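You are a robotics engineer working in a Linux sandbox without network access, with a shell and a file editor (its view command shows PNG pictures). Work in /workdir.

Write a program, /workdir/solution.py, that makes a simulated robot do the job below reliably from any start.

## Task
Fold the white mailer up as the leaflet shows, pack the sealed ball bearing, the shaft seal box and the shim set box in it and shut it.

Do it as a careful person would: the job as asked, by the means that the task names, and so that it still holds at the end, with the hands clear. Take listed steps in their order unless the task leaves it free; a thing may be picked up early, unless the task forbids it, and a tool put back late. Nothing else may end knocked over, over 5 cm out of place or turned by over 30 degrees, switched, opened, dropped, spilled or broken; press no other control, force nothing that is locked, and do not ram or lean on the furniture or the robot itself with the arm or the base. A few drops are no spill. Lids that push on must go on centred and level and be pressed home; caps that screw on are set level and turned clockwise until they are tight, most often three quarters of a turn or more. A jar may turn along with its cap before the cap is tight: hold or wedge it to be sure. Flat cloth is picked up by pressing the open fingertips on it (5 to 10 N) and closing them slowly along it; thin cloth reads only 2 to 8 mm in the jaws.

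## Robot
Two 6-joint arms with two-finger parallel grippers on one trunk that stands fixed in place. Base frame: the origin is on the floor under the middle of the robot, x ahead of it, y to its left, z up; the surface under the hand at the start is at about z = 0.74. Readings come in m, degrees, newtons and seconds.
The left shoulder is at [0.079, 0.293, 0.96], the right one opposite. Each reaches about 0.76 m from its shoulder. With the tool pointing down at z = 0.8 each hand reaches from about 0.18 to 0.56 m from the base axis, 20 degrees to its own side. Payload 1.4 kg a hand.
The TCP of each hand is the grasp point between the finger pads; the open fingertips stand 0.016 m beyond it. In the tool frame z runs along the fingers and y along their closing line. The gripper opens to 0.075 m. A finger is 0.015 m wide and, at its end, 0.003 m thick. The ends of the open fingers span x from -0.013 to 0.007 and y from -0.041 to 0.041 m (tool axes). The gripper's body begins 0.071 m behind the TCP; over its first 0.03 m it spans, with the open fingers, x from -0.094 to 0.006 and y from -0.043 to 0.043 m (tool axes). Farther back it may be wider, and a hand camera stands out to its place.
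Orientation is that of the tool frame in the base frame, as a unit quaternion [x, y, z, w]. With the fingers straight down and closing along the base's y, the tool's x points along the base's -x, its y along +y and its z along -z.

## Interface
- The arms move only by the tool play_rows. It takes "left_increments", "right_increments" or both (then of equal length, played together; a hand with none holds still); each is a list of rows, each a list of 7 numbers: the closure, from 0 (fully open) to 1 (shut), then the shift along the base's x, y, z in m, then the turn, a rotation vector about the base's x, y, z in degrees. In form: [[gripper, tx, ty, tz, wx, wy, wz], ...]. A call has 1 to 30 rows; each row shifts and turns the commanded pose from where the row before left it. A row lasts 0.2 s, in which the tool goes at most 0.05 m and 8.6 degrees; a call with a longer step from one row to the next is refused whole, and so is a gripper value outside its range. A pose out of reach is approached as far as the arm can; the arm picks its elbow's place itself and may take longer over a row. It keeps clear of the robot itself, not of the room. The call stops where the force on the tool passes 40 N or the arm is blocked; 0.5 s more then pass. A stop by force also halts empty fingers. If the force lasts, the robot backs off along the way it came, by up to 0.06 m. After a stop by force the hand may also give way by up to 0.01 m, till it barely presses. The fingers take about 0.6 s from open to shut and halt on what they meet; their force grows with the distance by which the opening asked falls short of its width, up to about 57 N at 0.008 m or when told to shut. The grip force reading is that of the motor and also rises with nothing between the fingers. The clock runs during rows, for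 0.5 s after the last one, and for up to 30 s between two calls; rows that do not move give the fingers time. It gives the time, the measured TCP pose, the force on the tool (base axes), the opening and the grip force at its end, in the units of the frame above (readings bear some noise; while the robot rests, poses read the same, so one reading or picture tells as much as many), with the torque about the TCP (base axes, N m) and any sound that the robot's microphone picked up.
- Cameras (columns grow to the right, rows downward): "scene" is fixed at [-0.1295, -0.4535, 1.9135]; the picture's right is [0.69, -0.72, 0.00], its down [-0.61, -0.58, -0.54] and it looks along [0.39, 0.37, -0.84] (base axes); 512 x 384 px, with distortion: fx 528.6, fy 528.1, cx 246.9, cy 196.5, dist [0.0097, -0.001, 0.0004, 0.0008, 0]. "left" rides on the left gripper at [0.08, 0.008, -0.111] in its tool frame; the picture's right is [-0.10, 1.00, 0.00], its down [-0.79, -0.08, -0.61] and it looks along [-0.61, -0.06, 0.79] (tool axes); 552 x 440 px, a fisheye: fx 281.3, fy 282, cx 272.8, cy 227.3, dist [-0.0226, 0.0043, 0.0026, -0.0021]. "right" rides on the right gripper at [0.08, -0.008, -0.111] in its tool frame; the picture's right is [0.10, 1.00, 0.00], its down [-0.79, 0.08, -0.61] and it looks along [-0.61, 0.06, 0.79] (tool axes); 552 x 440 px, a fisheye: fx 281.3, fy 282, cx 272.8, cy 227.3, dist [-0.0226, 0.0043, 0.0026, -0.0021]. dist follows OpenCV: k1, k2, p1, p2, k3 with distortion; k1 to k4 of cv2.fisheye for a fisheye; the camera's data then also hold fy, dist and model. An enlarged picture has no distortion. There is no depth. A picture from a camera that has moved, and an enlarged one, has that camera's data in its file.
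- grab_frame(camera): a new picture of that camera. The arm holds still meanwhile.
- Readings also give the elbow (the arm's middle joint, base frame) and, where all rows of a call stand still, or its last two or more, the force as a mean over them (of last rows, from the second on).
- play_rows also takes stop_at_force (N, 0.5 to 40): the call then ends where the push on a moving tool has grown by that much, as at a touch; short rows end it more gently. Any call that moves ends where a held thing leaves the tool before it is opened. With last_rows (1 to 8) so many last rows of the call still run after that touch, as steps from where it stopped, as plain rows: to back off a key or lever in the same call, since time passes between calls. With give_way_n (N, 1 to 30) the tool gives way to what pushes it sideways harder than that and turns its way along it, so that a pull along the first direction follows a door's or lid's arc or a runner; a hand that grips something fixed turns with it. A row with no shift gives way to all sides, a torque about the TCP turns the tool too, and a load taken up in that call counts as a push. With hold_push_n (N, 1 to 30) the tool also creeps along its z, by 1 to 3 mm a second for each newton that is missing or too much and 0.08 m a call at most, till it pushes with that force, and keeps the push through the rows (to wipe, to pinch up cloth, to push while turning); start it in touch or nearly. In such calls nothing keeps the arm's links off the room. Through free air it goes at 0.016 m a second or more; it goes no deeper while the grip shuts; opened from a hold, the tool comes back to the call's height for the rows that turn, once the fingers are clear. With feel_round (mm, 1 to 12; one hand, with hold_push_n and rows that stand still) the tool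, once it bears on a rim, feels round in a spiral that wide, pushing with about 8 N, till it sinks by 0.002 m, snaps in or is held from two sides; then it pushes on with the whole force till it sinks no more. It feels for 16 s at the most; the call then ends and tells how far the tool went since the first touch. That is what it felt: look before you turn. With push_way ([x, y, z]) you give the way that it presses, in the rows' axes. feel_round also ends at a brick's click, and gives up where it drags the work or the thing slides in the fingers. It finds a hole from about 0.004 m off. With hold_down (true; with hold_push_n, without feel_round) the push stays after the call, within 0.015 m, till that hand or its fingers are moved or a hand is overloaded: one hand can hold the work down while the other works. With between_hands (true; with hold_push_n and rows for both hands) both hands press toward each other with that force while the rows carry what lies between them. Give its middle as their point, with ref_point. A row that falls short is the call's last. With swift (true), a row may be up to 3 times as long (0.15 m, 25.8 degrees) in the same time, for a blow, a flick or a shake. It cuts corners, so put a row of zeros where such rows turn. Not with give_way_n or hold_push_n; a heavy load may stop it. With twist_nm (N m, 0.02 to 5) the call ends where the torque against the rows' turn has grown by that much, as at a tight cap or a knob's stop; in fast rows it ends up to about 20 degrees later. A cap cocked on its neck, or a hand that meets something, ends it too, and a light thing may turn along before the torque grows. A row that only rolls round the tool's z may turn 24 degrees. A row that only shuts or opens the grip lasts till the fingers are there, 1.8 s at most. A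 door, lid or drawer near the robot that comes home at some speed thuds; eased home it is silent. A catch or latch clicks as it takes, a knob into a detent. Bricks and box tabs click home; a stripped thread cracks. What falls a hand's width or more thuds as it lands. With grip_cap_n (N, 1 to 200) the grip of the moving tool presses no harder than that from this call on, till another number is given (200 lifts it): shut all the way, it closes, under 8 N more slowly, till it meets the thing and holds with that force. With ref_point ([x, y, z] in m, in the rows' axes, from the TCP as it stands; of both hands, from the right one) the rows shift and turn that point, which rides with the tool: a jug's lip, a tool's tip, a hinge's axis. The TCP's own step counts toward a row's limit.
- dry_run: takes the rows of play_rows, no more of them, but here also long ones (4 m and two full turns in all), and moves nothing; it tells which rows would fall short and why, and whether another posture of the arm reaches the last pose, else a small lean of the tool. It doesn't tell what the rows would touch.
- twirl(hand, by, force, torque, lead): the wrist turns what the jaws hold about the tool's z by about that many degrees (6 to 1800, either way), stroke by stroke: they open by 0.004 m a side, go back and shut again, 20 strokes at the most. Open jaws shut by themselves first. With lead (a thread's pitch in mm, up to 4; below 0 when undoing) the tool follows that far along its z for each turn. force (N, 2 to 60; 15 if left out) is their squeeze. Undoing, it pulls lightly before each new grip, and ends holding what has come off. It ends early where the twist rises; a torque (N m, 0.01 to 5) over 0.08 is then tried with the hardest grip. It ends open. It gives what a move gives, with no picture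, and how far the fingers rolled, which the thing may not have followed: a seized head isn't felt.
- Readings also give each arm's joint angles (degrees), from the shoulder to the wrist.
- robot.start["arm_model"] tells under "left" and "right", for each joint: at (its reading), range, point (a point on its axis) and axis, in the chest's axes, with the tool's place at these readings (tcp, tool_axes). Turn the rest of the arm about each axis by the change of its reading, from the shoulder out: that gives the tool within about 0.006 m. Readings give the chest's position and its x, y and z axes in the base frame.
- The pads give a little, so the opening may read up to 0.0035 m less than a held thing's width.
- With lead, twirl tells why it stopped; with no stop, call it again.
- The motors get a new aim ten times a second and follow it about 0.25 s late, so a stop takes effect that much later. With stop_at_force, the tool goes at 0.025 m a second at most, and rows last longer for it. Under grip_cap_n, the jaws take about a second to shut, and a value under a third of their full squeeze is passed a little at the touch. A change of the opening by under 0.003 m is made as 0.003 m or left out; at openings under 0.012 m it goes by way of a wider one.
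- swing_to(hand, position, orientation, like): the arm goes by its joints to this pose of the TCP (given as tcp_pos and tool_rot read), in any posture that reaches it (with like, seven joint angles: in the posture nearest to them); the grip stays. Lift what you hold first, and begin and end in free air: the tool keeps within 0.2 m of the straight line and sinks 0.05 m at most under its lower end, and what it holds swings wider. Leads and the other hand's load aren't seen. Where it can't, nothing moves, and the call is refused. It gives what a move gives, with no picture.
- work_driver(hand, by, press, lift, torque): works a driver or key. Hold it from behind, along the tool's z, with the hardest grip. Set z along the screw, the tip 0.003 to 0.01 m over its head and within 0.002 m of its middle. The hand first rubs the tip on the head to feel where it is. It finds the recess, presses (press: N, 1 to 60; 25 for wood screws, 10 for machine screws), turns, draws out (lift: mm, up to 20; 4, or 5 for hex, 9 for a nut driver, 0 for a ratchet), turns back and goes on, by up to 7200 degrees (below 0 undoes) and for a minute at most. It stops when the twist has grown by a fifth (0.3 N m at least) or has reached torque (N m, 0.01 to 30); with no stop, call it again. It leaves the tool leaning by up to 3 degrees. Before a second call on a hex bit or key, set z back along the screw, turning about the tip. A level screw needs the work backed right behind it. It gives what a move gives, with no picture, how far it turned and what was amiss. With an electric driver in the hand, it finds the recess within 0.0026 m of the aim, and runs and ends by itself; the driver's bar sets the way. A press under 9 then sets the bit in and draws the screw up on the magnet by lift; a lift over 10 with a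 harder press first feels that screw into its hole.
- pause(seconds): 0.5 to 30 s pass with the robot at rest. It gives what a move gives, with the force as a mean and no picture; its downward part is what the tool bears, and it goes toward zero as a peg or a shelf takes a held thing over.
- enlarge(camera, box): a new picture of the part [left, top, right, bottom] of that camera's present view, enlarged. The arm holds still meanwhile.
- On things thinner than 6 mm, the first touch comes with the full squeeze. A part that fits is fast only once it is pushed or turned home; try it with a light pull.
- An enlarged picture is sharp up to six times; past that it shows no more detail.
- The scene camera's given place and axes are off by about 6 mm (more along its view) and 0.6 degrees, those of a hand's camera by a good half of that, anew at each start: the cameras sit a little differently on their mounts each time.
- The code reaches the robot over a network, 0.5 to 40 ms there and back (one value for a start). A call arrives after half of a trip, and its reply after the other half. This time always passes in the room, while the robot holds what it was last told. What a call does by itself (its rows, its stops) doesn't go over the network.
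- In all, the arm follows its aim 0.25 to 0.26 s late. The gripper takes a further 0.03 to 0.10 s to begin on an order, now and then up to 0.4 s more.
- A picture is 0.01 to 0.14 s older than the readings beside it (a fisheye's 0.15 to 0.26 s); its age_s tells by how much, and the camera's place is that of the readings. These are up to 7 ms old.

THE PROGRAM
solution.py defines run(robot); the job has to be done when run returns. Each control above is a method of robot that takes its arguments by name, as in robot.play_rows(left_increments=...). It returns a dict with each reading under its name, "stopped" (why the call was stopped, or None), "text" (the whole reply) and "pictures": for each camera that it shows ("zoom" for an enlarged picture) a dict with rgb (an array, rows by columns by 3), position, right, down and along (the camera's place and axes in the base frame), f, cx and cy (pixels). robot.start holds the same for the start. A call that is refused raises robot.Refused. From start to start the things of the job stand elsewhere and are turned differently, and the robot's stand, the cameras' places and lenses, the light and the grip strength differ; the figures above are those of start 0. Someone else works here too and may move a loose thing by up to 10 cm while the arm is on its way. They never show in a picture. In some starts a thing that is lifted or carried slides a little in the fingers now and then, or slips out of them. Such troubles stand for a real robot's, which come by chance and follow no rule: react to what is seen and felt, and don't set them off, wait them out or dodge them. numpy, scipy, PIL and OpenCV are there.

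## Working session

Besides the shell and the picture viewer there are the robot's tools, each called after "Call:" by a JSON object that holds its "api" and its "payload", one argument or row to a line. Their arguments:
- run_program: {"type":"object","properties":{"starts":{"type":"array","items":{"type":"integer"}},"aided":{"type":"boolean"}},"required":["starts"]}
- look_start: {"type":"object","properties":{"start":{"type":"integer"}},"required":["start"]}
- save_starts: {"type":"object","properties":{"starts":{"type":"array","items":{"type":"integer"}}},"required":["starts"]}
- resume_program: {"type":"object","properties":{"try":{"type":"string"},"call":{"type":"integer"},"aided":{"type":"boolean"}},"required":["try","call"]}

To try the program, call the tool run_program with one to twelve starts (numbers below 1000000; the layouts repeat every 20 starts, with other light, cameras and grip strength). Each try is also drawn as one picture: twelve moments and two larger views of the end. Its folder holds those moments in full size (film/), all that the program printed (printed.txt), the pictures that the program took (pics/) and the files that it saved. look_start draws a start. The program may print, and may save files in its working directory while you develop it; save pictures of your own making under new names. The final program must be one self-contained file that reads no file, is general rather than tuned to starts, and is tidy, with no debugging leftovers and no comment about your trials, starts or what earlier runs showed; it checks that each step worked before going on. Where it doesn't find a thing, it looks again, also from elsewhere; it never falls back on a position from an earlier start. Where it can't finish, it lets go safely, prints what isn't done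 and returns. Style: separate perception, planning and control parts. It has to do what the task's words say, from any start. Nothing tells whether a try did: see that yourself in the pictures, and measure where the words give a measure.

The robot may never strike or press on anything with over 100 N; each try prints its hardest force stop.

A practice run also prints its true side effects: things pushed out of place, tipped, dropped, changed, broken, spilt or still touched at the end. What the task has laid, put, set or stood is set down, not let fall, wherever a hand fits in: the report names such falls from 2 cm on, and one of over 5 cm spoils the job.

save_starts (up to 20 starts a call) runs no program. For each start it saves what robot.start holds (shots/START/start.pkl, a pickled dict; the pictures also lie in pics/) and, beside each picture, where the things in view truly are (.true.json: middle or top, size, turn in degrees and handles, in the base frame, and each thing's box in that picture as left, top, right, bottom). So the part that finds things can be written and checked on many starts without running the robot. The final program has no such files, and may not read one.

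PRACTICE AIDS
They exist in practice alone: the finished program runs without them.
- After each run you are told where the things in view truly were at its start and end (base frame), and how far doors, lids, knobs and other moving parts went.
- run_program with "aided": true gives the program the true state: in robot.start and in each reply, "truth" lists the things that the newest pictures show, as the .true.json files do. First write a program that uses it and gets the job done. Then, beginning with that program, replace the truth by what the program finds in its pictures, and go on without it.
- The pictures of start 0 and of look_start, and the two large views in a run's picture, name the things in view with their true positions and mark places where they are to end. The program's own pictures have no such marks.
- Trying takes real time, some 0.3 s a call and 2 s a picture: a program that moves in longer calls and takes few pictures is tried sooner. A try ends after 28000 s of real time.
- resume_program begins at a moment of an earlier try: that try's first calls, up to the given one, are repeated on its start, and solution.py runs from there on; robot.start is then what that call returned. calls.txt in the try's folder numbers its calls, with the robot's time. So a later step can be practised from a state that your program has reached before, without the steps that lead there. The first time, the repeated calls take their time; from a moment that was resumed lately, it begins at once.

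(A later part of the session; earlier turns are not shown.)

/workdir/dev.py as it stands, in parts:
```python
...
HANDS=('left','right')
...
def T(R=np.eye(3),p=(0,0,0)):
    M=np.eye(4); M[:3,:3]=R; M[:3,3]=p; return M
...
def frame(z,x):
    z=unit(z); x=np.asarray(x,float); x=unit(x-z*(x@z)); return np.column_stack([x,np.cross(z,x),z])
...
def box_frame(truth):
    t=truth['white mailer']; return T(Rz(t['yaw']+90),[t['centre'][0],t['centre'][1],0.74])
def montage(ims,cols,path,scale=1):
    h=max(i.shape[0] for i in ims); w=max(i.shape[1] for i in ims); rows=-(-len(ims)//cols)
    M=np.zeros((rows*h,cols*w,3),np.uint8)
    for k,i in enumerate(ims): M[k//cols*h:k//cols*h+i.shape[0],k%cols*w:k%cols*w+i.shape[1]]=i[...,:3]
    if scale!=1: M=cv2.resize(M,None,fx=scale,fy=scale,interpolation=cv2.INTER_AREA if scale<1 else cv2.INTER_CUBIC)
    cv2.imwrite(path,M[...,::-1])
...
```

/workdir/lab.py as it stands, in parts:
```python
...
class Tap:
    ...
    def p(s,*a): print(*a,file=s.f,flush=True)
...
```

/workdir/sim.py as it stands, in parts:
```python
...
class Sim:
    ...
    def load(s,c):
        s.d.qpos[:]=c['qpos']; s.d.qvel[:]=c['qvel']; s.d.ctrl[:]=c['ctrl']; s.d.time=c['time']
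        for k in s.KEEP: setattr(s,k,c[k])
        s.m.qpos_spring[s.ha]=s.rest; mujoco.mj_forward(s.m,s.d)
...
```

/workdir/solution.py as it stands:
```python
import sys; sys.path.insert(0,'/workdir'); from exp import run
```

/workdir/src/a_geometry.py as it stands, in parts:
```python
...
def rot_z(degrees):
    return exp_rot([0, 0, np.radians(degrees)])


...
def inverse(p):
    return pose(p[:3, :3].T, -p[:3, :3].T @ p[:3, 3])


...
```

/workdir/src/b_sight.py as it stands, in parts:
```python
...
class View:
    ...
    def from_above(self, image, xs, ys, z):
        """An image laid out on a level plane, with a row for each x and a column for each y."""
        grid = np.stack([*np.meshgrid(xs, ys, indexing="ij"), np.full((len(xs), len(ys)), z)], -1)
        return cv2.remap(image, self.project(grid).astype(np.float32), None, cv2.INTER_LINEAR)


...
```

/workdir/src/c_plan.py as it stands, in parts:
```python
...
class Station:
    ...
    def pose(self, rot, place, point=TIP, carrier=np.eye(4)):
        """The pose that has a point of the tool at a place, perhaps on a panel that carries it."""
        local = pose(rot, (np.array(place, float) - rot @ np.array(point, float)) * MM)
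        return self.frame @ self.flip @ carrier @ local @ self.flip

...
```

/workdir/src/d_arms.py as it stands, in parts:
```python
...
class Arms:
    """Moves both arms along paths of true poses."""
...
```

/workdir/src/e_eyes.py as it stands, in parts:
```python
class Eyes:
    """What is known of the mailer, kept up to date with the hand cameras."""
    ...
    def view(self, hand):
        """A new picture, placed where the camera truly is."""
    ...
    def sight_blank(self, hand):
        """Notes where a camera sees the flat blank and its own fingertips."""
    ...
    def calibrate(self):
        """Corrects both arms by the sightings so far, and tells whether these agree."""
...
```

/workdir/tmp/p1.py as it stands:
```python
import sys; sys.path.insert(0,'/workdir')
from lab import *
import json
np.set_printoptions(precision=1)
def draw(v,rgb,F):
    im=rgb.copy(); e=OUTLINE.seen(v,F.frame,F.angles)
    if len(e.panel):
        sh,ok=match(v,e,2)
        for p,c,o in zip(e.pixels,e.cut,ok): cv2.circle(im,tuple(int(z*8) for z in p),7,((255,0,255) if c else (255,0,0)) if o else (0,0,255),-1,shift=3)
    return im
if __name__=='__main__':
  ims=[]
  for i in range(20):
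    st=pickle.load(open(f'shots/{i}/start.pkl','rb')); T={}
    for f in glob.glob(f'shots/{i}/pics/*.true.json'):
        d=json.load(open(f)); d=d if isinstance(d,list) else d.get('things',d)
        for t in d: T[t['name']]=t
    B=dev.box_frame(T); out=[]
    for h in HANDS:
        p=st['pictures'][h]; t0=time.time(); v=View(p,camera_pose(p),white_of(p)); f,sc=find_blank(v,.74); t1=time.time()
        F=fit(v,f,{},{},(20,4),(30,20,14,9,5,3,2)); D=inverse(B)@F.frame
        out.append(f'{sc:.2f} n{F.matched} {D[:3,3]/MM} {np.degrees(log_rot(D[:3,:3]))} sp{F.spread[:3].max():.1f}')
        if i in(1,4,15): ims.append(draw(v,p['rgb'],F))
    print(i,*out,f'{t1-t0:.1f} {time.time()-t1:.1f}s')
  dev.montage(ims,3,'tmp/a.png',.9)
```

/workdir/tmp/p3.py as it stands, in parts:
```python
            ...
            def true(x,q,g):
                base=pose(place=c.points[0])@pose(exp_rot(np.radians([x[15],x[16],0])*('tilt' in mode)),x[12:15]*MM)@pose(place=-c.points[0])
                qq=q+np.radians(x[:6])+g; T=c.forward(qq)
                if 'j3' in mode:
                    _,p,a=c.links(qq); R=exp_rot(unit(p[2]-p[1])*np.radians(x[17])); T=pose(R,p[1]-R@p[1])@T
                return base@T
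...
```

```bash
cd /workdir && cat src/b_sight.py; cat pics.py; ls runs/047_start11 runs/047_start11/* | head -60
```

```text
# ======================================================================================
# Perception
# ======================================================================================


def camera_pose(picture):
    return pose(nearest_rotation(np.column_stack([picture[k] for k in ("right", "down", "along")])), picture["position"])


def white_of(picture):
    """The colour that white card has in a camera."""
    low = picture["rgb"].min(2)
    return np.median(picture["rgb"][low >= np.percentile(low, 90)], 0).astype(np.float32)


def read_at(image, pixels):
    flat = pixels.reshape(len(pixels), -1, 2).astype(np.float32)
    return cv2.remap(image, flat, None, cv2.INTER_LINEAR).reshape(pixels.shape[:-1])


class View:
    """A hand camera's picture, sorted into card, table and the brown of cut edges."""

    def __init__(self, picture, place, white):
        self.place = place
        self.focal = np.array([picture["f"], picture.get("fy", picture["f"])])
        self.centre = np.array([picture["cx"], picture["cy"]])
        self.fisheye = picture["dist"] if picture.get("model") == "fisheye" else None
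        self.colour = cv2.GaussianBlur(picture["rgb"].astype(np.float32), (0, 0), 0.7) / white
        red, green, blue = self.colour.transpose(2, 0, 1)
        high, low = self.colour.max(2), self.colour.min(2)
        self.light = (red + blue) / 2
        self.table = ((green - red > 0.07 * (green + red) + 0.01) & (green > blue)).astype(np.float32)
        self.card = ((high - low < 0.14 * high) & (low > 0.42)).astype(np.float32) * (1 - self.table)
        self.brown = cv2.morphologyEx(np.maximum(red - blue, 0) * (red > green), cv2.MORPH_TOPHAT, np.ones((13, 13)))
        self.near_brown = cv2.dilate((self.brown > 0.09).astype(np.float32), np.ones((5, 5)))

    def placed(self, place):
        view = copy.copy(self)
        view.place = place
        return view

    def project(self, points):
        """The pixels of points in the base frame."""
        x = apply(inverse(self.place), points)
        if self.fisheye is None:
            return x[..., :2] / np.maximum(x[..., 2:], 1e-3) * self.focal + self.centre
        radius = np.linalg.norm(x[..., :2], axis=-1, keepdims=True) + 1e-12
        angle = np.minimum(np.arctan2(radius, x[..., 2:]), 1.5)
        bent = angle * np.polyval([*self.fisheye[::-1], 1], angle ** 2)
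        return x[..., :2] / radius * bent * self.focal + self.centre

    def from_above(self, image, xs, ys, z):
        """An image laid out on a level plane, with a row for each x and a column for each y."""
        grid = np.stack([*np.meshgrid(xs, ys, indexing="ij"), np.full((len(xs), len(ys)), z)], -1)
        return cv2.remap(image, self.project(grid).astype(np.float32), None, cv2.INTER_LINEAR)


class Outline:
    """Points along the edges of all panels, and which of them a camera sees."""

    NAMES = list(PANELS)
    CORNER = np.array([-140.0, -245.0])

    def __init__(self):
        self.labels = np.full((900, 980), 255, np.uint8)
        for index, panel in enumerate(PANELS.values()):
            cv2.fillPoly(self.labels, [((np.array(panel.outline) - self.CORNER)[:, ::-1] * 32).astype(np.int32)], index, shift=4)
        samples = [sample for index in range(len(PANELS)) for sample in self.along(index)]
        self.panel, self.point, self.normal, self.cut = map(np.array, zip(*samples))

    def label(self, uv):
        cells = np.clip(np.nan_to_num((uv - self.CORNER) * 2 + 0.5), 0, np.array(self.labels.shape) - 1).astype(int)
        return self.labels[cells[..., 0], cells[..., 1]]

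    def along(self, index):
        name = self.NAMES[index]
        corners = np.array(PANELS[name].outline)
        joined = [i for i, other in enumerate(self.NAMES) if name == PANELS[other].parent or other == PANELS[name].parent]
        sense = np.sign(cv2.contourArea(corners.astype(np.float32), True))
        for a, b in zip(corners, np.roll(corners, -1, 0)):
            count, normal = int(np.linalg.norm(b - a) / 4), unit([b[1] - a[1], a[0] - b[0]]) * sense
            for t in (np.arange(count) + 0.5) / count:
                u, v = point = a + t * (b - a)
                if abs(v) < 228 or not 17 < abs(u) < 47:
                    yield index, np.r_[point, CARD / 2] * MM, np.r_[normal, 0], self.label(point + normal) not in joined

    def poses(self, frame, angles):
        found = {None: frame}
        for name, panel in PANELS.items():
            found[name] = found[panel.parent] @ hinge_pose(name, angles.get(name, 0))
        return np.array([found[name] for name in PANELS])

    def depth(self, poses, eye, points):
        """Where the lines from the eye to these points (at 1) first meet a panel."""
        nearest = np.full(len(points), np.inf)
        for index, place in enumerate(poses):
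            start, rays = apply(inverse(place), eye) / MM, (points - eye) @ place[:3, :3] / MM
            t = (CARD * (start[2] > CARD / 2) - start[2]) / (rays[:, 2] + 1e-12)
            hit = (t > 0) & (self.label(start[:2] + t[:, None] * rays[:, :2]) == index)
            nearest = np.where(hit, np.minimum(nearest, t), nearest)
        return nearest

    def seen(self, view, frame, angles):
        """The visible cut edges and rims against the table, with their pixels and the way out of the panel."""
        poses, eye = self.poses(frame, angles), view.place[:3, 3]
        rots = poses[self.panel, :3, :3]
        middle = np.einsum("nij,nj->ni", rots, self.point) + poses[self.panel, :3, 3]
        normal, up = np.einsum("nij,nj->ni", rots, self.normal), rots[:, :, 2]
        rays = middle - eye
        pixel = np.linalg.norm(rays, axis=1) / view.focal[0]
        rays /= np.linalg.norm(rays, axis=1, keepdims=True)
        side = np.cross(rays, np.cross(normal, up))
        length = np.linalg.norm(side, axis=1)
        side *= (np.sign((side * normal).sum(1)) / (length + 1e-9))[:, None]
        cut = self.cut & ((rays * normal).sum(1) < 0) & (CARD * MM * abs((side * up).sum(1)) > 1.3 * pixel)
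        rise = np.where(cut, 0, -np.sign((rays * up).sum(1)) * CARD / 2 * MM)
        place, out = middle + rise[:, None] * up, np.maximum(3.5 * pixel, 3 * MM)[:, None] * side
        inside, outside, face = np.split(self.depth(poses, eye, np.vstack([place - out, place + out, middle + MM * normal])), 3)
        rim = np.isinf(outside) & (abs(inside - 1) < 0.08) & ((side * normal).sum(1) > 0.25)
        pixels = view.project(place)
        keep = np.where(cut, face > 0.99, rim) & (length > 0.35)
        keep &= ((pixels > 5) & (pixels < np.array(view.light.shape[::-1]) - 6)).all(1)
        along = view.project(place + MM * np.cross(normal, up)) - pixels
        way = along[:, ::-1] * [1, -1] / (np.linalg.norm(along, axis=1, keepdims=True) + 1e-9)
        way *= np.sign(((view.project(place + out) - pixels) * way).sum(1))[:, None]
        local = self.point + rise[:, None] * [0, 0, 1]
        return Edges(*(part[keep] for part in (self.panel, local, cut, pixels, way)))


Edges = namedtuple("Edges", "panel point cut pixels way")
Fit = namedtuple("Fit", "frame angles views spread matched")
OUTLINE = Outline()


def match(view, edges, reach):
    """How far (pixels) along its way the picture has each edge, and whether it has it at all."""
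    steps = np.arange(-reach - 3, reach + 3.1, 0.5)
    pixels = edges.pixels[:, None] + edges.way[:, None] * steps[:, None]
    beside = 1.5 * edges.way[:, None, ::-1] * [1, -1]
    light, card, table = (read_at(image, pixels) for image in (view.light, view.card, view.table))
    brown = sum(read_at(view.brown, pixels + k * beside) for k in (-1, 0, 1)) / 3
    rims = (light[:, 4:-8] - light[:, 8:-4]) * (card[:, :-12] > 0.5) * (table[:, 12:] > 0.5)
    cuts = (brown[:, 4:-8] + brown[:, 6:-6] + brown[:, 8:-4]) / 2
    answer, steps = np.where(edges.cut[:, None], cuts, rims), steps[6:-6]
    best = np.argmax(answer * (1 - 0.5 * abs(steps) / reach), 1)
    near = abs(steps - steps[best, None]) <= 2.5
    peak = (answer * near).max(1)
    weight = np.maximum(answer - 0.6 * peak[:, None], 0) * near + 1e-12
    return weight @ steps / weight.sum(1), (peak > 0.09) & (abs(steps[best]) < reach)


def agreement(view, frame, angles):
    """For each panel, the number of its edge points that the picture bears out, less those that it denies."""
    edges = OUTLINE.seen(view, frame, angles)
    if not len(edges.panel):
        return np.zeros(len(PANELS))
    inside, outside = edges.pixels - 3 * edges.way, edges.pixels + 3 * edges.way
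    rims = read_at(view.card, inside) * read_at(view.table, outside) - read_at(view.table, inside)
    brown = read_at(view.near_brown, edges.pixels)
    cuts = brown - 0.7 * (1 - brown) * (read_at(view.card, edges.pixels) + read_at(view.table, edges.pixels))
    return np.bincount(edges.panel, np.where(edges.cut, cuts, rims), len(PANELS))


def fit(views, frame, angles, doubts, loose=(20, 6), slack=(1.5, 0.3), reaches=(14, 9, 5, 3, 2)):
    """Fits the mailer's pose and fold angles to pictures.

    doubts says by how many degrees some angles may be off; loose, how far (mm, degrees) the mailer may have slid;
    slack, how far each camera may be from its known place."""
    names = list(doubts)
    prior = 1 / np.r_[loose[0], loose, list(doubts.values()), np.tile(np.repeat(slack, 3), len(views))] ** 2

    def state(x, index=None):
        own = np.zeros(6) if index is None else x[3 + len(names):].reshape(-1, 6)[index]
        return (frame @ pose(rot_z(x[2]), [*x[:2] * MM, 0]) @ pose(exp_rot(np.radians(own[3:])), own[:3] * MM),
                {**angles, **{name: angles.get(name, 0) + change for name, change in zip(names, x[3:])}})

    def offsets(x, index, edges):
        poses = OUTLINE.poses(*state(x, index))[edges.panel]
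        places = np.einsum("nij,nj->ni", poses[:, :3, :3], edges.point) + poses[:, :3, 3]
        return ((views[index].project(places) - edges.pixels) * edges.way).sum(1)

    x, information, matched = np.zeros(len(prior)), np.diag(prior), 0
    for reach in reaches:
        parts = []
        for index, view in enumerate(views):
            edges = OUTLINE.seen(view, *state(x, index))
            if len(edges.panel) >= 10:
                slopes = [offsets(x + 0.01 * step, index, edges) / 0.01 for step in np.eye(len(x))]
                parts.append((*match(view, edges, reach), np.column_stack(slopes)))
        if not parts:
            break
        shift, found, slopes = map(np.concatenate, zip(*parts))
        move = np.zeros(len(x))
        for width in (1, 0.5, 0.25, 0.25):
            weight = 0.3 * found / (1 + ((slopes @ move - shift) / (width * reach)) ** 2) ** 2
            information = slopes.T @ (slopes * weight[:, None]) + np.diag(prior)
            move = np.linalg.solve(information, slopes.T @ (weight * shift) - prior * x)
        x, matched = x + move, int((found & (abs(slopes @ move - shift) < 1)).sum())
    frame_found, angles_found = state(x)
    aligned = [view.placed(frame_found @ inverse(state(x, index)[0]) @ view.place) for index, view in enumerate(views)]
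    return Fit(frame_found, angles_found, aligned, np.sqrt(np.diag(np.linalg.inv(information))), matched)


def find_blank(view, height):
    """The pose of the flat blank that agrees best with a picture, and how well it does."""
    cell = 4
    xs, ys = np.arange(-200, 1000, cell) * MM, np.arange(-750, 750, cell) * MM
    ground = view.from_above(view.card - view.table, xs, ys, height)
    span = np.arange(-330, 331, cell)
    grid, best = np.stack(np.meshgrid(span, span, indexing="ij"), -1), (-1, None)
    for yaw in range(-90, 91, 3):
        shape = (OUTLINE.label(grid @ rot_z(yaw)[:2, :2]) < 255).astype(np.float32)
        shape = cv2.morphologyEx(shape, cv2.MORPH_CLOSE, np.ones((3, 3)))
        pattern = 2.5 * shape - 1.5 * cv2.dilate(shape, np.ones((13, 13)))
        scores = cv2.matchTemplate(ground, pattern.astype(np.float32), cv2.TM_CCORR) / abs(pattern).sum()
        row, column = np.unravel_index(scores.argmax(), scores.shape)
        if scores.max() > best[0]:
            best = scores.max(), pose(rot_z(yaw), [xs[row] + 330 * MM, ys[column] + 330 * MM, height])
    return best[::-1]


def find_tip(view, near):
    """The pixel of a dark fingertip's apex against an even, lighter ground, or None."""
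    left, top = np.round(near).astype(int) - [16, 16]
    patch = cv2.resize(view.colour[top:top + 36, left:left + 33, 1], None, fx=4, fy=4, interpolation=cv2.INTER_CUBIC)
    ground, finger = np.percentile(patch[:24], 20), np.percentile(patch, 2)
    labels = cv2.connectedComponents((patch < (ground + finger) / 2).astype(np.uint8))[1]
    if ground < 1.5 * finger or not labels[-1].any():
        return None
    rows, columns = np.nonzero(labels == np.bincount(labels[-1][labels[-1] > 0]).argmax())
    apex = np.array([columns[rows < rows.min() + 12].mean(), rows.min() - 0.5])
    above = patch[max(rows.min() - 24, 0):max(rows.min() - 8, 1), max(int(apex[0]) - 24, 0):int(apex[0]) + 24]
    slim = np.ptp(columns[rows < rows.min() + 24]) < 48
    return (apex - 1.5) / 4 + [left, top] if slim and rows.min() > 8 and abs(above / ground - 1).max() < 0.25 else None


Sighting = namedtuple("Sighting", "hand q sag mount blank")
APEXES = np.array([(7, -39.3, 16), (7, 39.3, 16)]) * MM


def calibrate(chains, sightings, tips, frame):
    """The errors of both arms and the blank's pose that explain the pictures of the blank and of the fingertips.

    tips holds for each hand a view placed in the tool's frame and the pixels of its two apexes."""
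    def state(x):
        errors = {hand: Errors(chains[hand], part * Errors.DOUBT) for hand, part in zip(HANDS, np.split(x[3:], 2))}
        return errors, pose(rot_z(heading(frame) + 5 * x[2]), [*frame[:2, 3] + 30 * MM * x[:2], TABLE])

    def misses(x):
        errors, blank = state(x)
        found = [x]
        for s in sightings:
            felt = errors[s.hand].true_pose(s.q, s.sag)
            seen = blank @ inverse(s.mount @ errors[s.hand].camera @ s.blank)
            found += [apply(felt - seen, np.array(TIP) * MM) / MM, log_rot(felt[:3, :3] @ seen[:3, :3].T) / np.radians(0.2)]
        for hand, (view, pixels) in tips.items():
            apexes = apply(view.place @ inverse(view.place @ errors[hand].camera), APEXES)
            found.append(np.nan_to_num(view.project(apexes) - pixels).ravel() / 0.6)
        return np.concatenate(found)

    first = least_squares(misses, np.zeros(3 + 2 * len(Errors.DOUBT)), max_nfev=6)
    best = least_squares(misses, first.x, loss="soft_l1", f_scale=2, max_nfev=6)
    return *state(best.x), np.sqrt(np.mean(best.fun[len(best.x):] ** 2))


def carried_by(name):
    """Which panels move when this one folds."""
    def hangs(other):
        return other is not None and (other == name or hangs(PANELS[other].parent))
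    return np.array([hangs(other) for other in PANELS])


def support(found, name, angle):
    """The number of edge points that speak for a panel standing at an angle."""
    return sum(agreement(view, found.frame, {**found.angles, name: angle})[carried_by(name)].sum() for view in found.views)
"""python3 pics.py run call,call,... [cols] [scale] [crop]: montage of the pictures at these call numbers"""
import sys,glob,pickle,dev,cv2
run=sorted(glob.glob(f'/workdir/runs/{sys.argv[1].strip("-")}*'))[-1]; st,log=pickle.load(open(run+'/log.pkl','rb')); n0=st.get('n0',0); ims=[]
for i in sys.argv[2].split(','):
    k=int(i)-1-n0
    while log[k][0]!='pic': k+=1
    im=log[k][2]['rgb'].copy()
    if len(sys.argv)>5: x0,y0,x1,y1=map(int,sys.argv[5].split(',')); im=im[y0:y1,x0:x1].copy()
    cv2.putText(im,f'{k+1+n0} {log[k][1][0]}',(4,18),0,.6,(255,255,0),2); ims.append(im)
dev.montage(ims,int(sys.argv[3]) if len(sys.argv)>3 else 3,'/workdir/tmp/a.png',float(sys.argv[4]) if len(sys.argv)>4 else 1)
runs/047_start11/calls.txt
runs/047_start11/film.png
runs/047_start11/log.pkl
runs/047_start11/log.txt
runs/047_start11/looks.pkl
runs/047_start11/printed.txt
runs/047_start11/solution.py

runs/047_start11:
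calls.txt
film
film.png
log.pkl
log.txt
looks.pkl
pics
printed.txt
solution.py

runs/047_start11/film:
00_325s.png
01_342s.png
02_342s.png
03_361s.png
04_380s.png
05_400s.png
06_400s.png
07_423s.png
08_445s.png
09_468s.png
10_468s.png
11_493s.png

runs/047_start11/pics:
307_left.json
307_left.png
308_right.json
308_right.png
```

View /workdir/runs/047_start11/film.png

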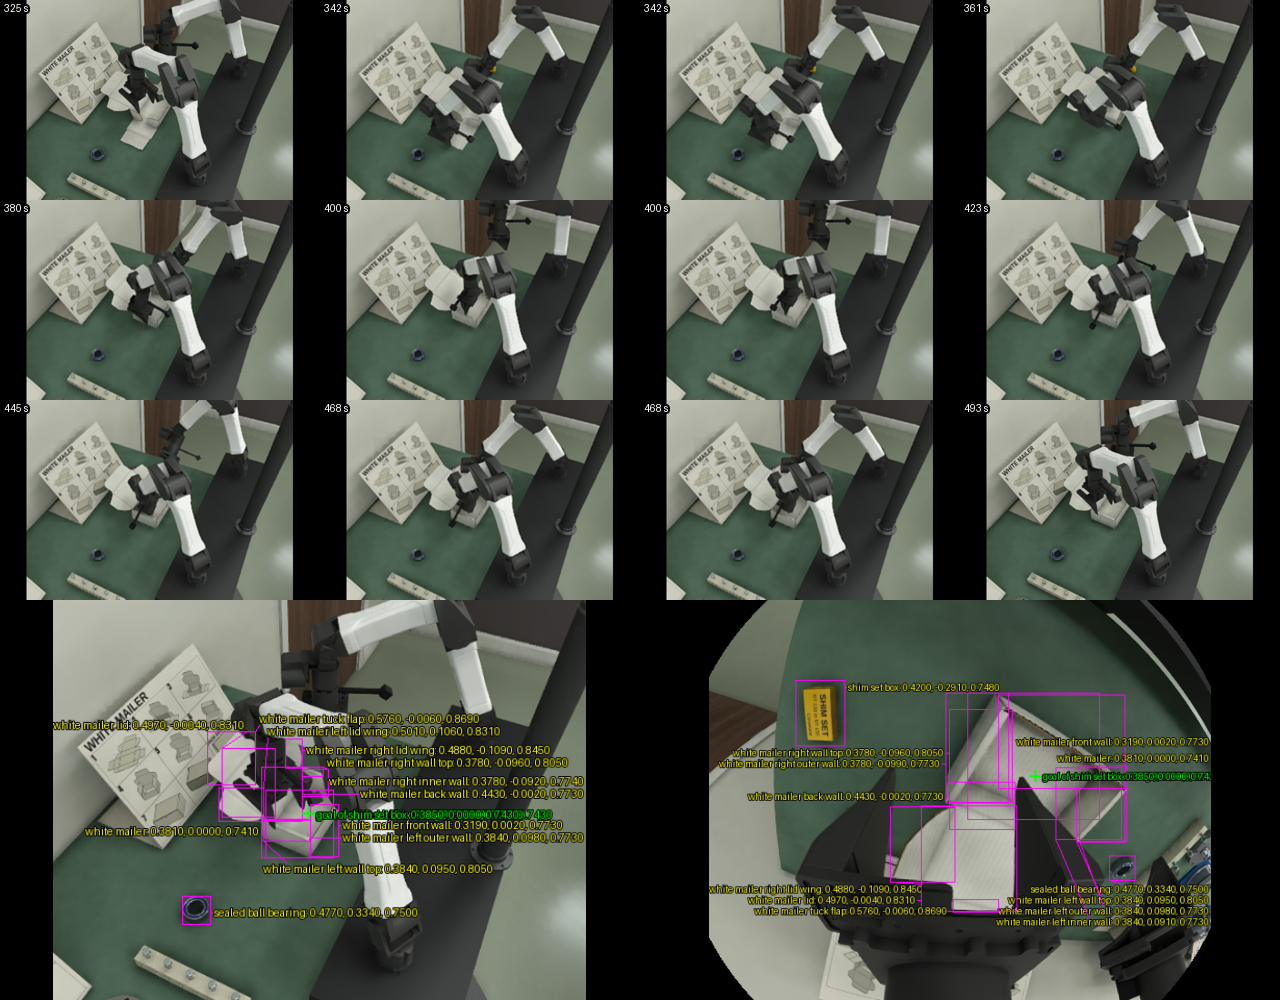

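```bash
cd /workdir && cat shots/11/pics/000_scene.true.json | head -c 3500; echo; ls shots/11/pics; cat tmp/x9.py; tail -5 runs/047_start11/log.txt | cut -c1-400; cat runs/047_start11/printed.txt | head -20
```

```text
{"time_s": 0.0, "things": [{"name": "white mailer", "centre": [0.331, -0.001, 0.741], "size": [0.196, 0.123, 0.003], "yaw": -90.0, "tilt": 0, "foot_top_z": [0.74, 0.743], "box": [220, 187, 297, 254]}, {"name": "sealed ball bearing", "centre": [0.477, 0.334, 0.75], "size": [0.055, 0.055, 0.02], "yaw": -121.0, "tilt": 0, "foot_top_z": [0.74, 0.76], "box": [124, 284, 151, 311]}, {"name": "white mailer inside", "top": [0.335, -0.001, 0.743], "size": [0.152, 0.096], "yaw": -90.0}, {"name": "shaft seal box", "centre": [0.584, -0.193, 0.749], "size": [0.05, 0.05, 0.018], "yaw": -78.0, "tilt": 0, "foot_top_z": [0.74, 0.758], "box": [197, 127, 219, 147]}, {"name": "shim set box", "centre": [0.42, -0.291, 0.748], "size": [0.07, 0.04, 0.017], "yaw": 17.0, "tilt": 0, "foot_top_z": [0.74, 0.757]}, {"name": "white mailer right outer wall", "centre": [0.331, -0.131, 0.741], "moves": "turns", "axis": [-1.0, 0.0, 0.0], "pivot": [0.331, -0.099, 0.741], "now": 0.0, "shut_open": [90.0, 0.0], "box": [271, 170, 296, 197]}, {"name": "white mailer right wall top", "centre": [0.331, -0.166, 0.741], "moves": "turns", "axis": [-1.0, 0.0, 0.0], "pivot": [0.331, -0.162, 0.741], "now": 0.0, "shut_open": [90.0, 0.0]}, {"name": "white mailer right front ear", "centre": [0.239, -0.123, 0.741], "handles": [[0.243, -0.145, 0.741]], "moves": "turns", "axis": [-1.0, 0.0, 0.0], "pivot": [0.237, -0.096, 0.741], "now": -0.0, "shut_open": [90.0, 0.0]}, {"name": "white mailer right inner wall", "centre": [0.331, -0.2, 0.741], "handles": [[0.331, -0.223, 0.741]], "moves": "turns", "axis": [-1.0,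 0.0, 0.0], "pivot": [0.331, -0.169, 0.741], "now": 0.0, "shut_open": [90.0, 0.0], "box": [287, 161, 291, 174]}, {"name": "white mailer right back ear", "centre": [0.423, -0.123, 0.741], "handles": [[0.419, -0.145, 0.741]], "moves": "turns", "axis": [-1.0, 0.0, 0.0], "pivot": [0.425, -0.096, 0.741], "now": 0.0, "shut_open": [90.0, 0.0]}, {"name": "white mailer left front ear", "centre": [0.24, 0.122, 0.741], "handles": [[0.244, 0.144, 0.741]], "moves": "turns", "axis": [1.0, 0.0, 0.0], "pivot": [0.238, 0.094, 0.741], "now": -0.0, "shut_open": [90.0, 0.0], "box": [259, 253, 290, 279]}, {"name": "white mailer front wall", "centre": [0.238, -0.001, 0.741], "moves": "turns", "axis": [0.0, 1.0, 0.0], "pivot": [0.27, -0.001, 0.741], "now": 0.0, "shut_open": [90.0, 0.0], "box": [267, 198, 309, 263]}, {"name": "white mailer left outer wall", "centre": [0.331, 0.129, 0.741], "moves": "turns", "axis": [1.0, 0.0, 0.0], "pivot": [0.331, 0.097, 0.741], "now": 0.0, "shut_open": [90.0, 0.0], "box": [208, 236, 267, 275]}, {"name": "white mailer left wall top", "centre": [0.331, 0.164, 0.741], "moves": "turns", "axis": [1.0, 0.0, 0.0], "pivot": [0.331, 0.16, 0.741], "now": 0.0, "shut_open": [90.0, 0.0], "box": [209, 256, 254, 276]}, {"name": "white mailer back wall", "centre": [0.424, -0.001, 0.741], "moves": "turns", "axis": [0.0, -1.0, 0.0], "pivot": [0.393, -0.001, 0.741], "now": -0.0, "shut_open": [90.0, 0.0], "box": [199, 175, 252, 235]}, {"name": "white mailer left inner wall", "centre": [0.332, 0.198, 0.741], "handles": [[0.332, 0.221, 0.741]], "moves": "turns", "axis": [1.0, 0.0, 0.0], "pivot": [0.331, 0.167, 0.741], "now": 0.0, "shut_open": [90.0, 0.0], "box": [197, 257, 253, 297]}]}
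000_left.json
000_left.png
000_left.true.json
000_right.json
000_right.png
000_right.true.json
000_scene.json
000_scene.png
000_scene.true.json
import sys; sys.path.insert(0,'/workdir')
from lab import *
def run(robot):
    L=Lab(robot,watch=None); J=L.job; A=L.arms
    def st(tag):
        L.tap.grab_frame(camera='left'); a=[round(L.tap.truth['left '+n]['now'],1) for n in('outer wall','wall top','inner wall')]
        L.tap.p(tag,a,round(sum(a),1),'w',A.opening('left'),'g',A.reply['left_grasp_force'],A.reply['left_wrist_force']); return a[1]>75
    try:
        J.park('right'); s=J.station('left'); rot=tool(0,0,8)
        J.go({'left':s.way(rot,[-8,-91,80],gap=30)},110)
        for cap in (7,10):
            A.move({'left':[s.way(rot,[-8,-91,22],step=12),Way(rows=2)]}); st('down')
            A.move({'left':[Way(gap=0),Way(rows=8)]},grip_cap_n=cap); st(f'cap {cap}')
            A.move({'left':[s.way(rot,[-8,-91,19],push=-1.4*cap*Z,rows=4)]}); st('push1')
            A.move({'left':[s.way(rot,[-8,-91,10],push=-1.4*cap*Z,rows=4)]}); st('push2')
            A.move({'left':[Way(load=NO_LOAD,rows=2),Way(gap=30,rows=3)]})
            if st('open'): break
        A.move({'left':[s.way(rot,[-8,-91,85],gap=30)]},grip_cap_n=200); st('up'); rot=tool(90,0,0)
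        J.go({'left':s.way(rot,[0,-91,78],gap=0)},80)
        A.move({'left':[s.way(rot,[0,-91,68],step=4),Way(rows=2)]}); st('touch')
        for f in (5,10,18,28):
            A.move({'left':[s.way(rot,[0,-91,66],push=-f*Z,rows=3),Way(rows=2)]}); st(f'press {f}')
        J.let_go('left'); st('end')
    finally: L.tap.save()
[254] 183 r(-2,-93,85) e(6,2,0) w28  
[257] go r(1,-95,78) e(1,-2,0) w0 RLW=40 
[259] 186 r(-2,-95,66) e(-2,-3,0) w0 RIW=91 RWT=90 box=381,0,1,y-2,t0 
  LOOK[264] True m264 sp1.3 at 373,2,y-1 off -8,2,y0.7 FW=91/89 BW=87/89 L=-57/-63 1.2s
== rollR done: call 265 t=493 BW=89 FW=89 LBE=90 LFE=90 LIW=89 LOW=90 LWT=90 L=-63 RBE=90 RFE=90 RIW=91 RLW=40 ROW=90 RWT=89 box=381,0,0,y-2,t0
```

```bash
cd /workdir && cat > tmp/i0.py <<'E'
import sys,json,pickle,glob; sys.path.insert(0,'/workdir')
import numpy as np,cv2,dev
N=('sealed ball bearing','shaft seal box','shim set box')
rows=[]
for s in range(20):
    st=pickle.load(open(f'shots/{s}/start.pkl','rb')); got={}; T={}
    for cam in('scene','left','right'):
        for t in json.load(open(f'shots/{s}/pics/000_{cam}.true.json'))['things']:
            T[t['name']]=t
            if t['name'] in N and 'box' in t: got.setdefault(t['name'],[]).append((cam,t['box']))
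    m=T['white mailer']
    print(s,'M',m['centre'][:2],round(m['yaw']+90),*[(n.split()[1],T[n]['centre'][:2],T[n]['yaw'],''.join(c[0] for c,b in got.get(n,[]))) for n in N if n in T],[n for n in T if n not in N and 'mailer' not in n])
    for n in N:
        if n in got:
            cam,b=got[n][-1]; im=st['pictures'][cam]['rgb']; c=((b[0]+b[2])/2,(b[1]+b[3])/2); r=max(b[2]-b[0],b[3]-b[1])+14
            rows.append(cv2.resize(cv2.getRectSubPix(im,(int(r),int(r)),c),(100,100),interpolation=cv2.INTER_CUBIC))
        else: rows.append(np.zeros((100,100,3),np.uint8))
dev.montage(rows,12,'/workdir/tmp/a.png',1)
E
python3 tmp/i0.py
```

```text
0 M [0.329, 0.092] 4 ('ball', [0.478, 0.363], -57.0, 'slr') ('seal', [0.578, -0.142], -21.0, 'slr') ('set', [0.297, -0.213], 155.0, 'slr') []
1 M [0.341, 0.045] 33 ('ball', [0.456, 0.328], -172.0, 'slr') ('seal', [0.394, -0.22], -129.0, 'slr') ('set', [0.561, -0.183], 88.0, 'lr') []
2 M [0.293, 0.004] 10 ('ball', [0.493, 0.26], 142.0, 'slr') ('seal', [0.572, -0.191], -109.0, 'slr') ('set', [0.426, -0.263], -108.0, 'lr') []
3 M [0.293, 0.03] -15 ('ball', [0.558, 0.316], 120.0, 'slr') ('seal', [0.56, -0.239], 138.0, 'lr') ('set', [0.406, -0.27], 31.0, 'slr') []
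4 M [0.335, 0.08] -23 ('ball', [0.525, 0.217], 180.0, 'slr') ('seal', [0.533, -0.231], 131.0, 'lr') ('set', [0.387, -0.243], 66.0, 'slr') []
5 M [0.351, -0.009] -10 ('ball', [0.501, 0.242], 137.0, 'slr') ('seal', [0.364, -0.31], -55.0, 'slr') ('set', [0.567, -0.254], -25.0, 'slr') []
6 M [0.361, -0.029] 15 ('ball', [0.508, 0.228], -120.0, 'slr') ('seal', [0.62, -0.307], -147.0, 'sr') ('set', [0.408, -0.376], 144.0, 'lr') []
7 M [0.388, -0.117] 21 ('ball', [0.595, 0.195], -72.0, 'sr') ('seal', [0.611, -0.249], -142.0, 'sr') ('set', [0.545, -0.355], 13.0, 'slr') []
8 M [0.28, 0.051] 13 ('ball', [0.479, 0.262], -164.0, 'slr') ('seal', [0.55, -0.162], -28.0, 'slr') ('set', [0.415, -0.313], -22.0, 'slr') []
9 M [0.321, 0.035] -3 ('ball', [0.525, 0.222], -56.0, 'sr') ('seal', [0.441, -0.243], -121.0, 'slr') ('set', [0.575, -0.214], -51.0, 'sr') []
10 M [0.319, -0.076] -3 ('ball', [0.527, 0.22], 76.0, 'slr') ('seal', [0.612, -0.308], -89.0, 'slr') ('set', [0.439, -0.317], -53.0, 'slr') []
11 M [0.331, -0.001] 0 ('ball', [0.477, 0.334], -121.0, 'slr') ('seal', [0.584, -0.193], -78.0, 'sr') ('set', [0.42, -0.291], 17.0, 'lr') []
12 M [0.332, -0.022] -21 ('ball', [0.532, 0.173], 154.0, 'sr') ('seal', [0.5, -0.274], -165.0, 'slr') ('set', [0.411, -0.342], 40.0, 'slr') []
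13 M [0.401, 0.063] 17 ('ball', [0.425, 0.316], -162.0, 'lr') ('seal', [0.578, -0.134], -63.0, 'slr') ('set', [0.527, -0.282], -116.0, 'slr') ['head bolt']
14 M [0.28, -0.091] -30 ('ball', [0.501, 0.244], -80.0, 'slr') ('seal', [0.474, -0.355], 36.0, 'slr') ('set', [0.283, -0.357], -31.0, 'slr') []
15 M [0.361, 0.077] -15 ('ball', [0.613, 0.277], 31.0, 'slr') ('seal', [0.628, -0.179], -47.0, 'sl') ('set', [0.489, -0.21], -105.0, 'slr') []
16 M [0.253, -0.181] 16 ('ball', [0.458, 0.16], -1.0, 'slr') ('seal', [0.543, -0.379], -149.0, 'slr') ('set', [0.453, -0.371], -111.0, 'slr') []
17 M [0.304, 0.096] 1 ('ball', [0.619, 0.347], -119.0, 'slr') ('seal', [0.558, -0.166], 44.0, 'slr') ('set', [0.392, -0.217], 107.0, 'slr') []
18 M [0.358, 0.106] 35 ('ball', [0.603, 0.408], 69.0, 'slr') ('seal', [0.471, -0.261], -110.0, 'slr') ('set', [0.331, -0.146], -174.0, 'slr') []
19 M [0.33, 0.023] -21 ('ball', [0.592, 0.308], -53.0, 'sr') ('seal', [0.586, -0.224], 17.0, 'lr') ('set', [0.377, -0.201], -76.0, 'slr') []
```

View /workdir/tmp/a.png

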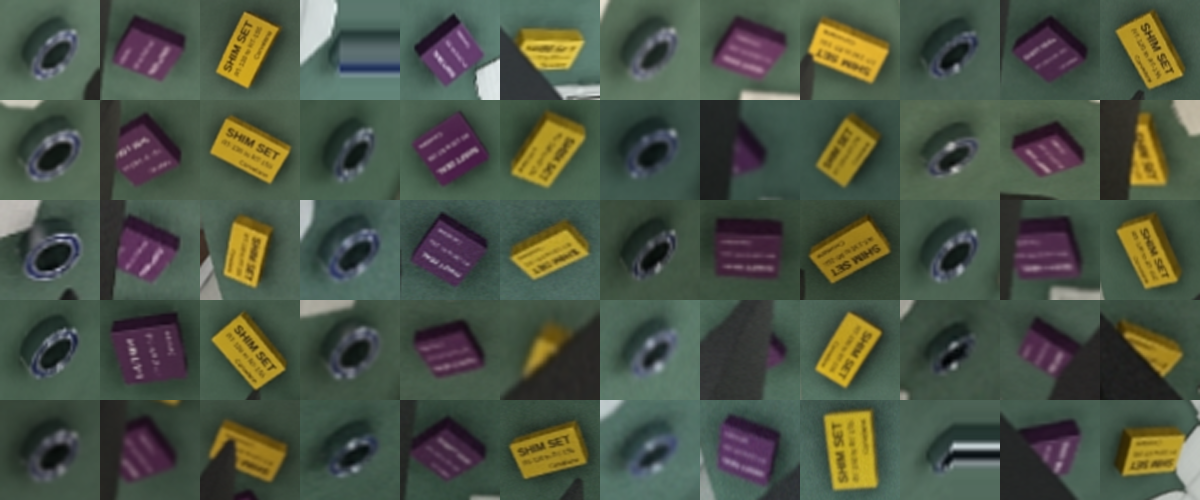

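```bash
cd /workdir && ls runs | tail -22 | tr '\n' ' '; cat > tmp/i1.py <<'E'
import sys,json,pickle,glob; sys.path.insert(0,'/workdir')
import numpy as np,cv2,dev
st,log=pickle.load(open('runs/036_start6/log.pkl','rb'))
P=[l for l in log if l[0]=='pic']
dev.montage([l[2]['rgb'] for l in P[:16]],4,'/workdir/tmp/a.png',.7)
E
python3 tmp/i1.py
```

```text
029_start11 030_start11 031_start11 032_start11 033_start11 034_start11 035_start11 035_start16 035_start18 036_start11 036_start6 037_start11 038_start11 039_start11 040_start11 041_start11 042_start11 043_start11 044_start11 045_start11 046_start11 047_start11 
```

View /workdir/tmp/a.png

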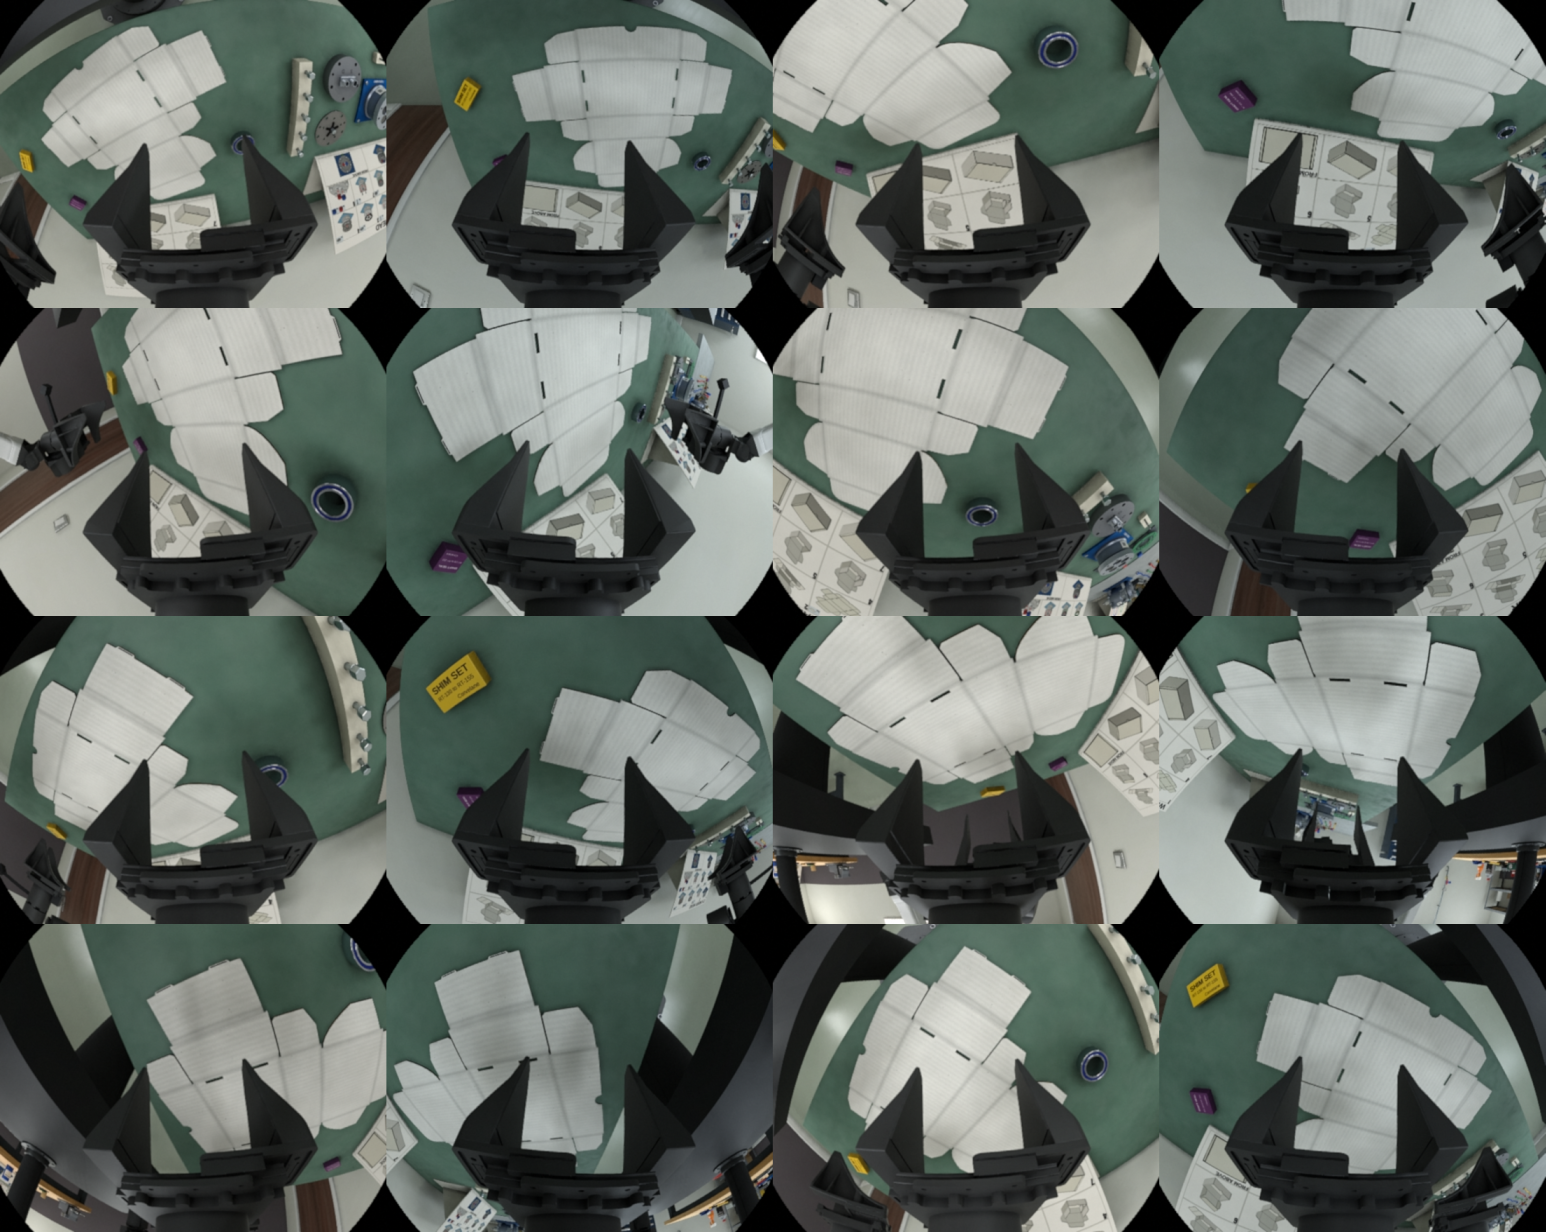

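```bash
cd /workdir && cat tmp/p5.py; cat > tmp/views.py <<'E'
import sys,json,pickle,glob; sys.path.insert(0,'/workdir')
from lab import *
N=('sealed ball bearing','shaft seal box','shim set box')
def survey_views(run):
    st,log=pickle.load(open(run+'/log.pkl','rb')); P=[l for l in log if l[0]=='pic'][:16]
    class R:
        start=st
        def grab_frame(s,camera): return {'pictures':{camera:s.cur}}
    r=R(); A=Arms(r); E=Eyes(A); T={}
    c=run+'/cal.pkl'
    if not os.path.exists(c):
        for l in P: r.cur=l[2]; A.reply=l[4]; E.sight_blank(l[1])
        E.calibrate(); pickle.dump(({h:A.arm[h].errors for h in HANDS},E.frame),open(c,'wb'))
    er,E.frame=pickle.load(open(c,'rb')); V=[]
    for h in HANDS: A.arm[h].errors=er[h]
    for l in P:
        r.cur=l[2]; A.reply=l[4]; V.append((l[1],E.view(l[1])))
        for t in l[3] or []: T.setdefault(t['name'],t)
    G=E.frame@inverse(dev.box_frame(T))
    return V,{n:G@pose(rot_z(T[n]['yaw']),T[n]['centre']) for n in N},E
E
cat > tmp/i2.py <<'E'
from views import *
ims=[]
for run in sorted(glob.glob('/workdir/runs/03[56]*')):
    V,I,E=survey_views(run); p=I[N[0]][:3,3]; g=np.arange(-60,60)*MM
    for h,v in V:
        if h=='left': ims.append(np.clip(v.from_above(v.colour,p[0]+g,p[1]+g,TABLE+.02)*330,0,255).astype(np.uint8))
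dev.montage(ims,8,'/workdir/tmp/a.png',1.5)
E
cd tmp && time python3 i2.py
```

```text
import sys; sys.path.insert(0,'/workdir'); sys.path.insert(0,'/workdir/tmp')
from p1 import *
class Stub:
    def __init__(s,st): s.start=st
    def grab_frame(s,camera): return {'pictures':{camera:s.pic}}
def replay(run,n=16):
    st,log=pickle.load(open(f'runs/{run}/log.pkl','rb')); R=Stub(st); A=Arms(R); E=Eyes(A); P=[l for l in log if l[0]=='pic'][:n]
    for l in P: R.pic=l[2]; A.reply=l[4]; E.sight_blank(l[1])
    return st,R,A,E,P
if __name__=='__main__':
  for run in sys.argv[1:]:
    st,R,A,E,P=replay(run); t0=time.time(); ok=E.calibrate(); B=dev.box_frame({t['name']:t for t in st['truth']})
    print(run,ok,f'{time.time()-t0:.1f}s frame-truth',(E.frame-B)[:3,3]/MM,round(heading(E.frame)-heading(B),1)); ims=[]
    for h in HANDS:
        e=A.arm[h].errors; T=np.array([[p if p is not None else [np.nan]*2 for p in f] for f in E.tips[h]])
        print(' ',h,'J',np.degrees(e.joints),'foot',(apply(e.foot,e.chain.points[0])-e.chain.points[0])/MM,np.degrees(log_rot(e.foot[:3,:3]))[:2],'tool',e.tool[:3,3]/MM,'cam',e.camera[:3,3]/MM,np.degrees(log_rot(e.camera[:3,:3])),'tips',(~np.isnan(T[...,0])).sum(1),np.nanstd(T,1).max().round(1))
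        r=[]
        for l in P:
            if l[1]!=h: continue
            R.pic=l[2]; A.reply=l[4]; v=E.view(h); F=fit(v,E.frame,{},{},(20,4)); tip=apply(A.where(h),np.array(TIP)*MM)
            r.append(np.r_[(apply(F.frame@inverse(E.frame),tip)-tip)/MM,np.degrees(log_rot(F.frame[:3,:3]@E.frame[:3,:3].T)),F.matched]); ims.append(draw(v,l[2]['rgb'],F))
        r=np.array(r); print('   rms',np.sqrt((r[:,:6]**2).mean(0)),'max',abs(r[:,:6]).max(0),'n',r[:,6].astype(int))
  dev.montage(ims,4,'tmp/a.png',.55)
real	0m30.837s
user	0m34.134s
sys	0m0.549s
```

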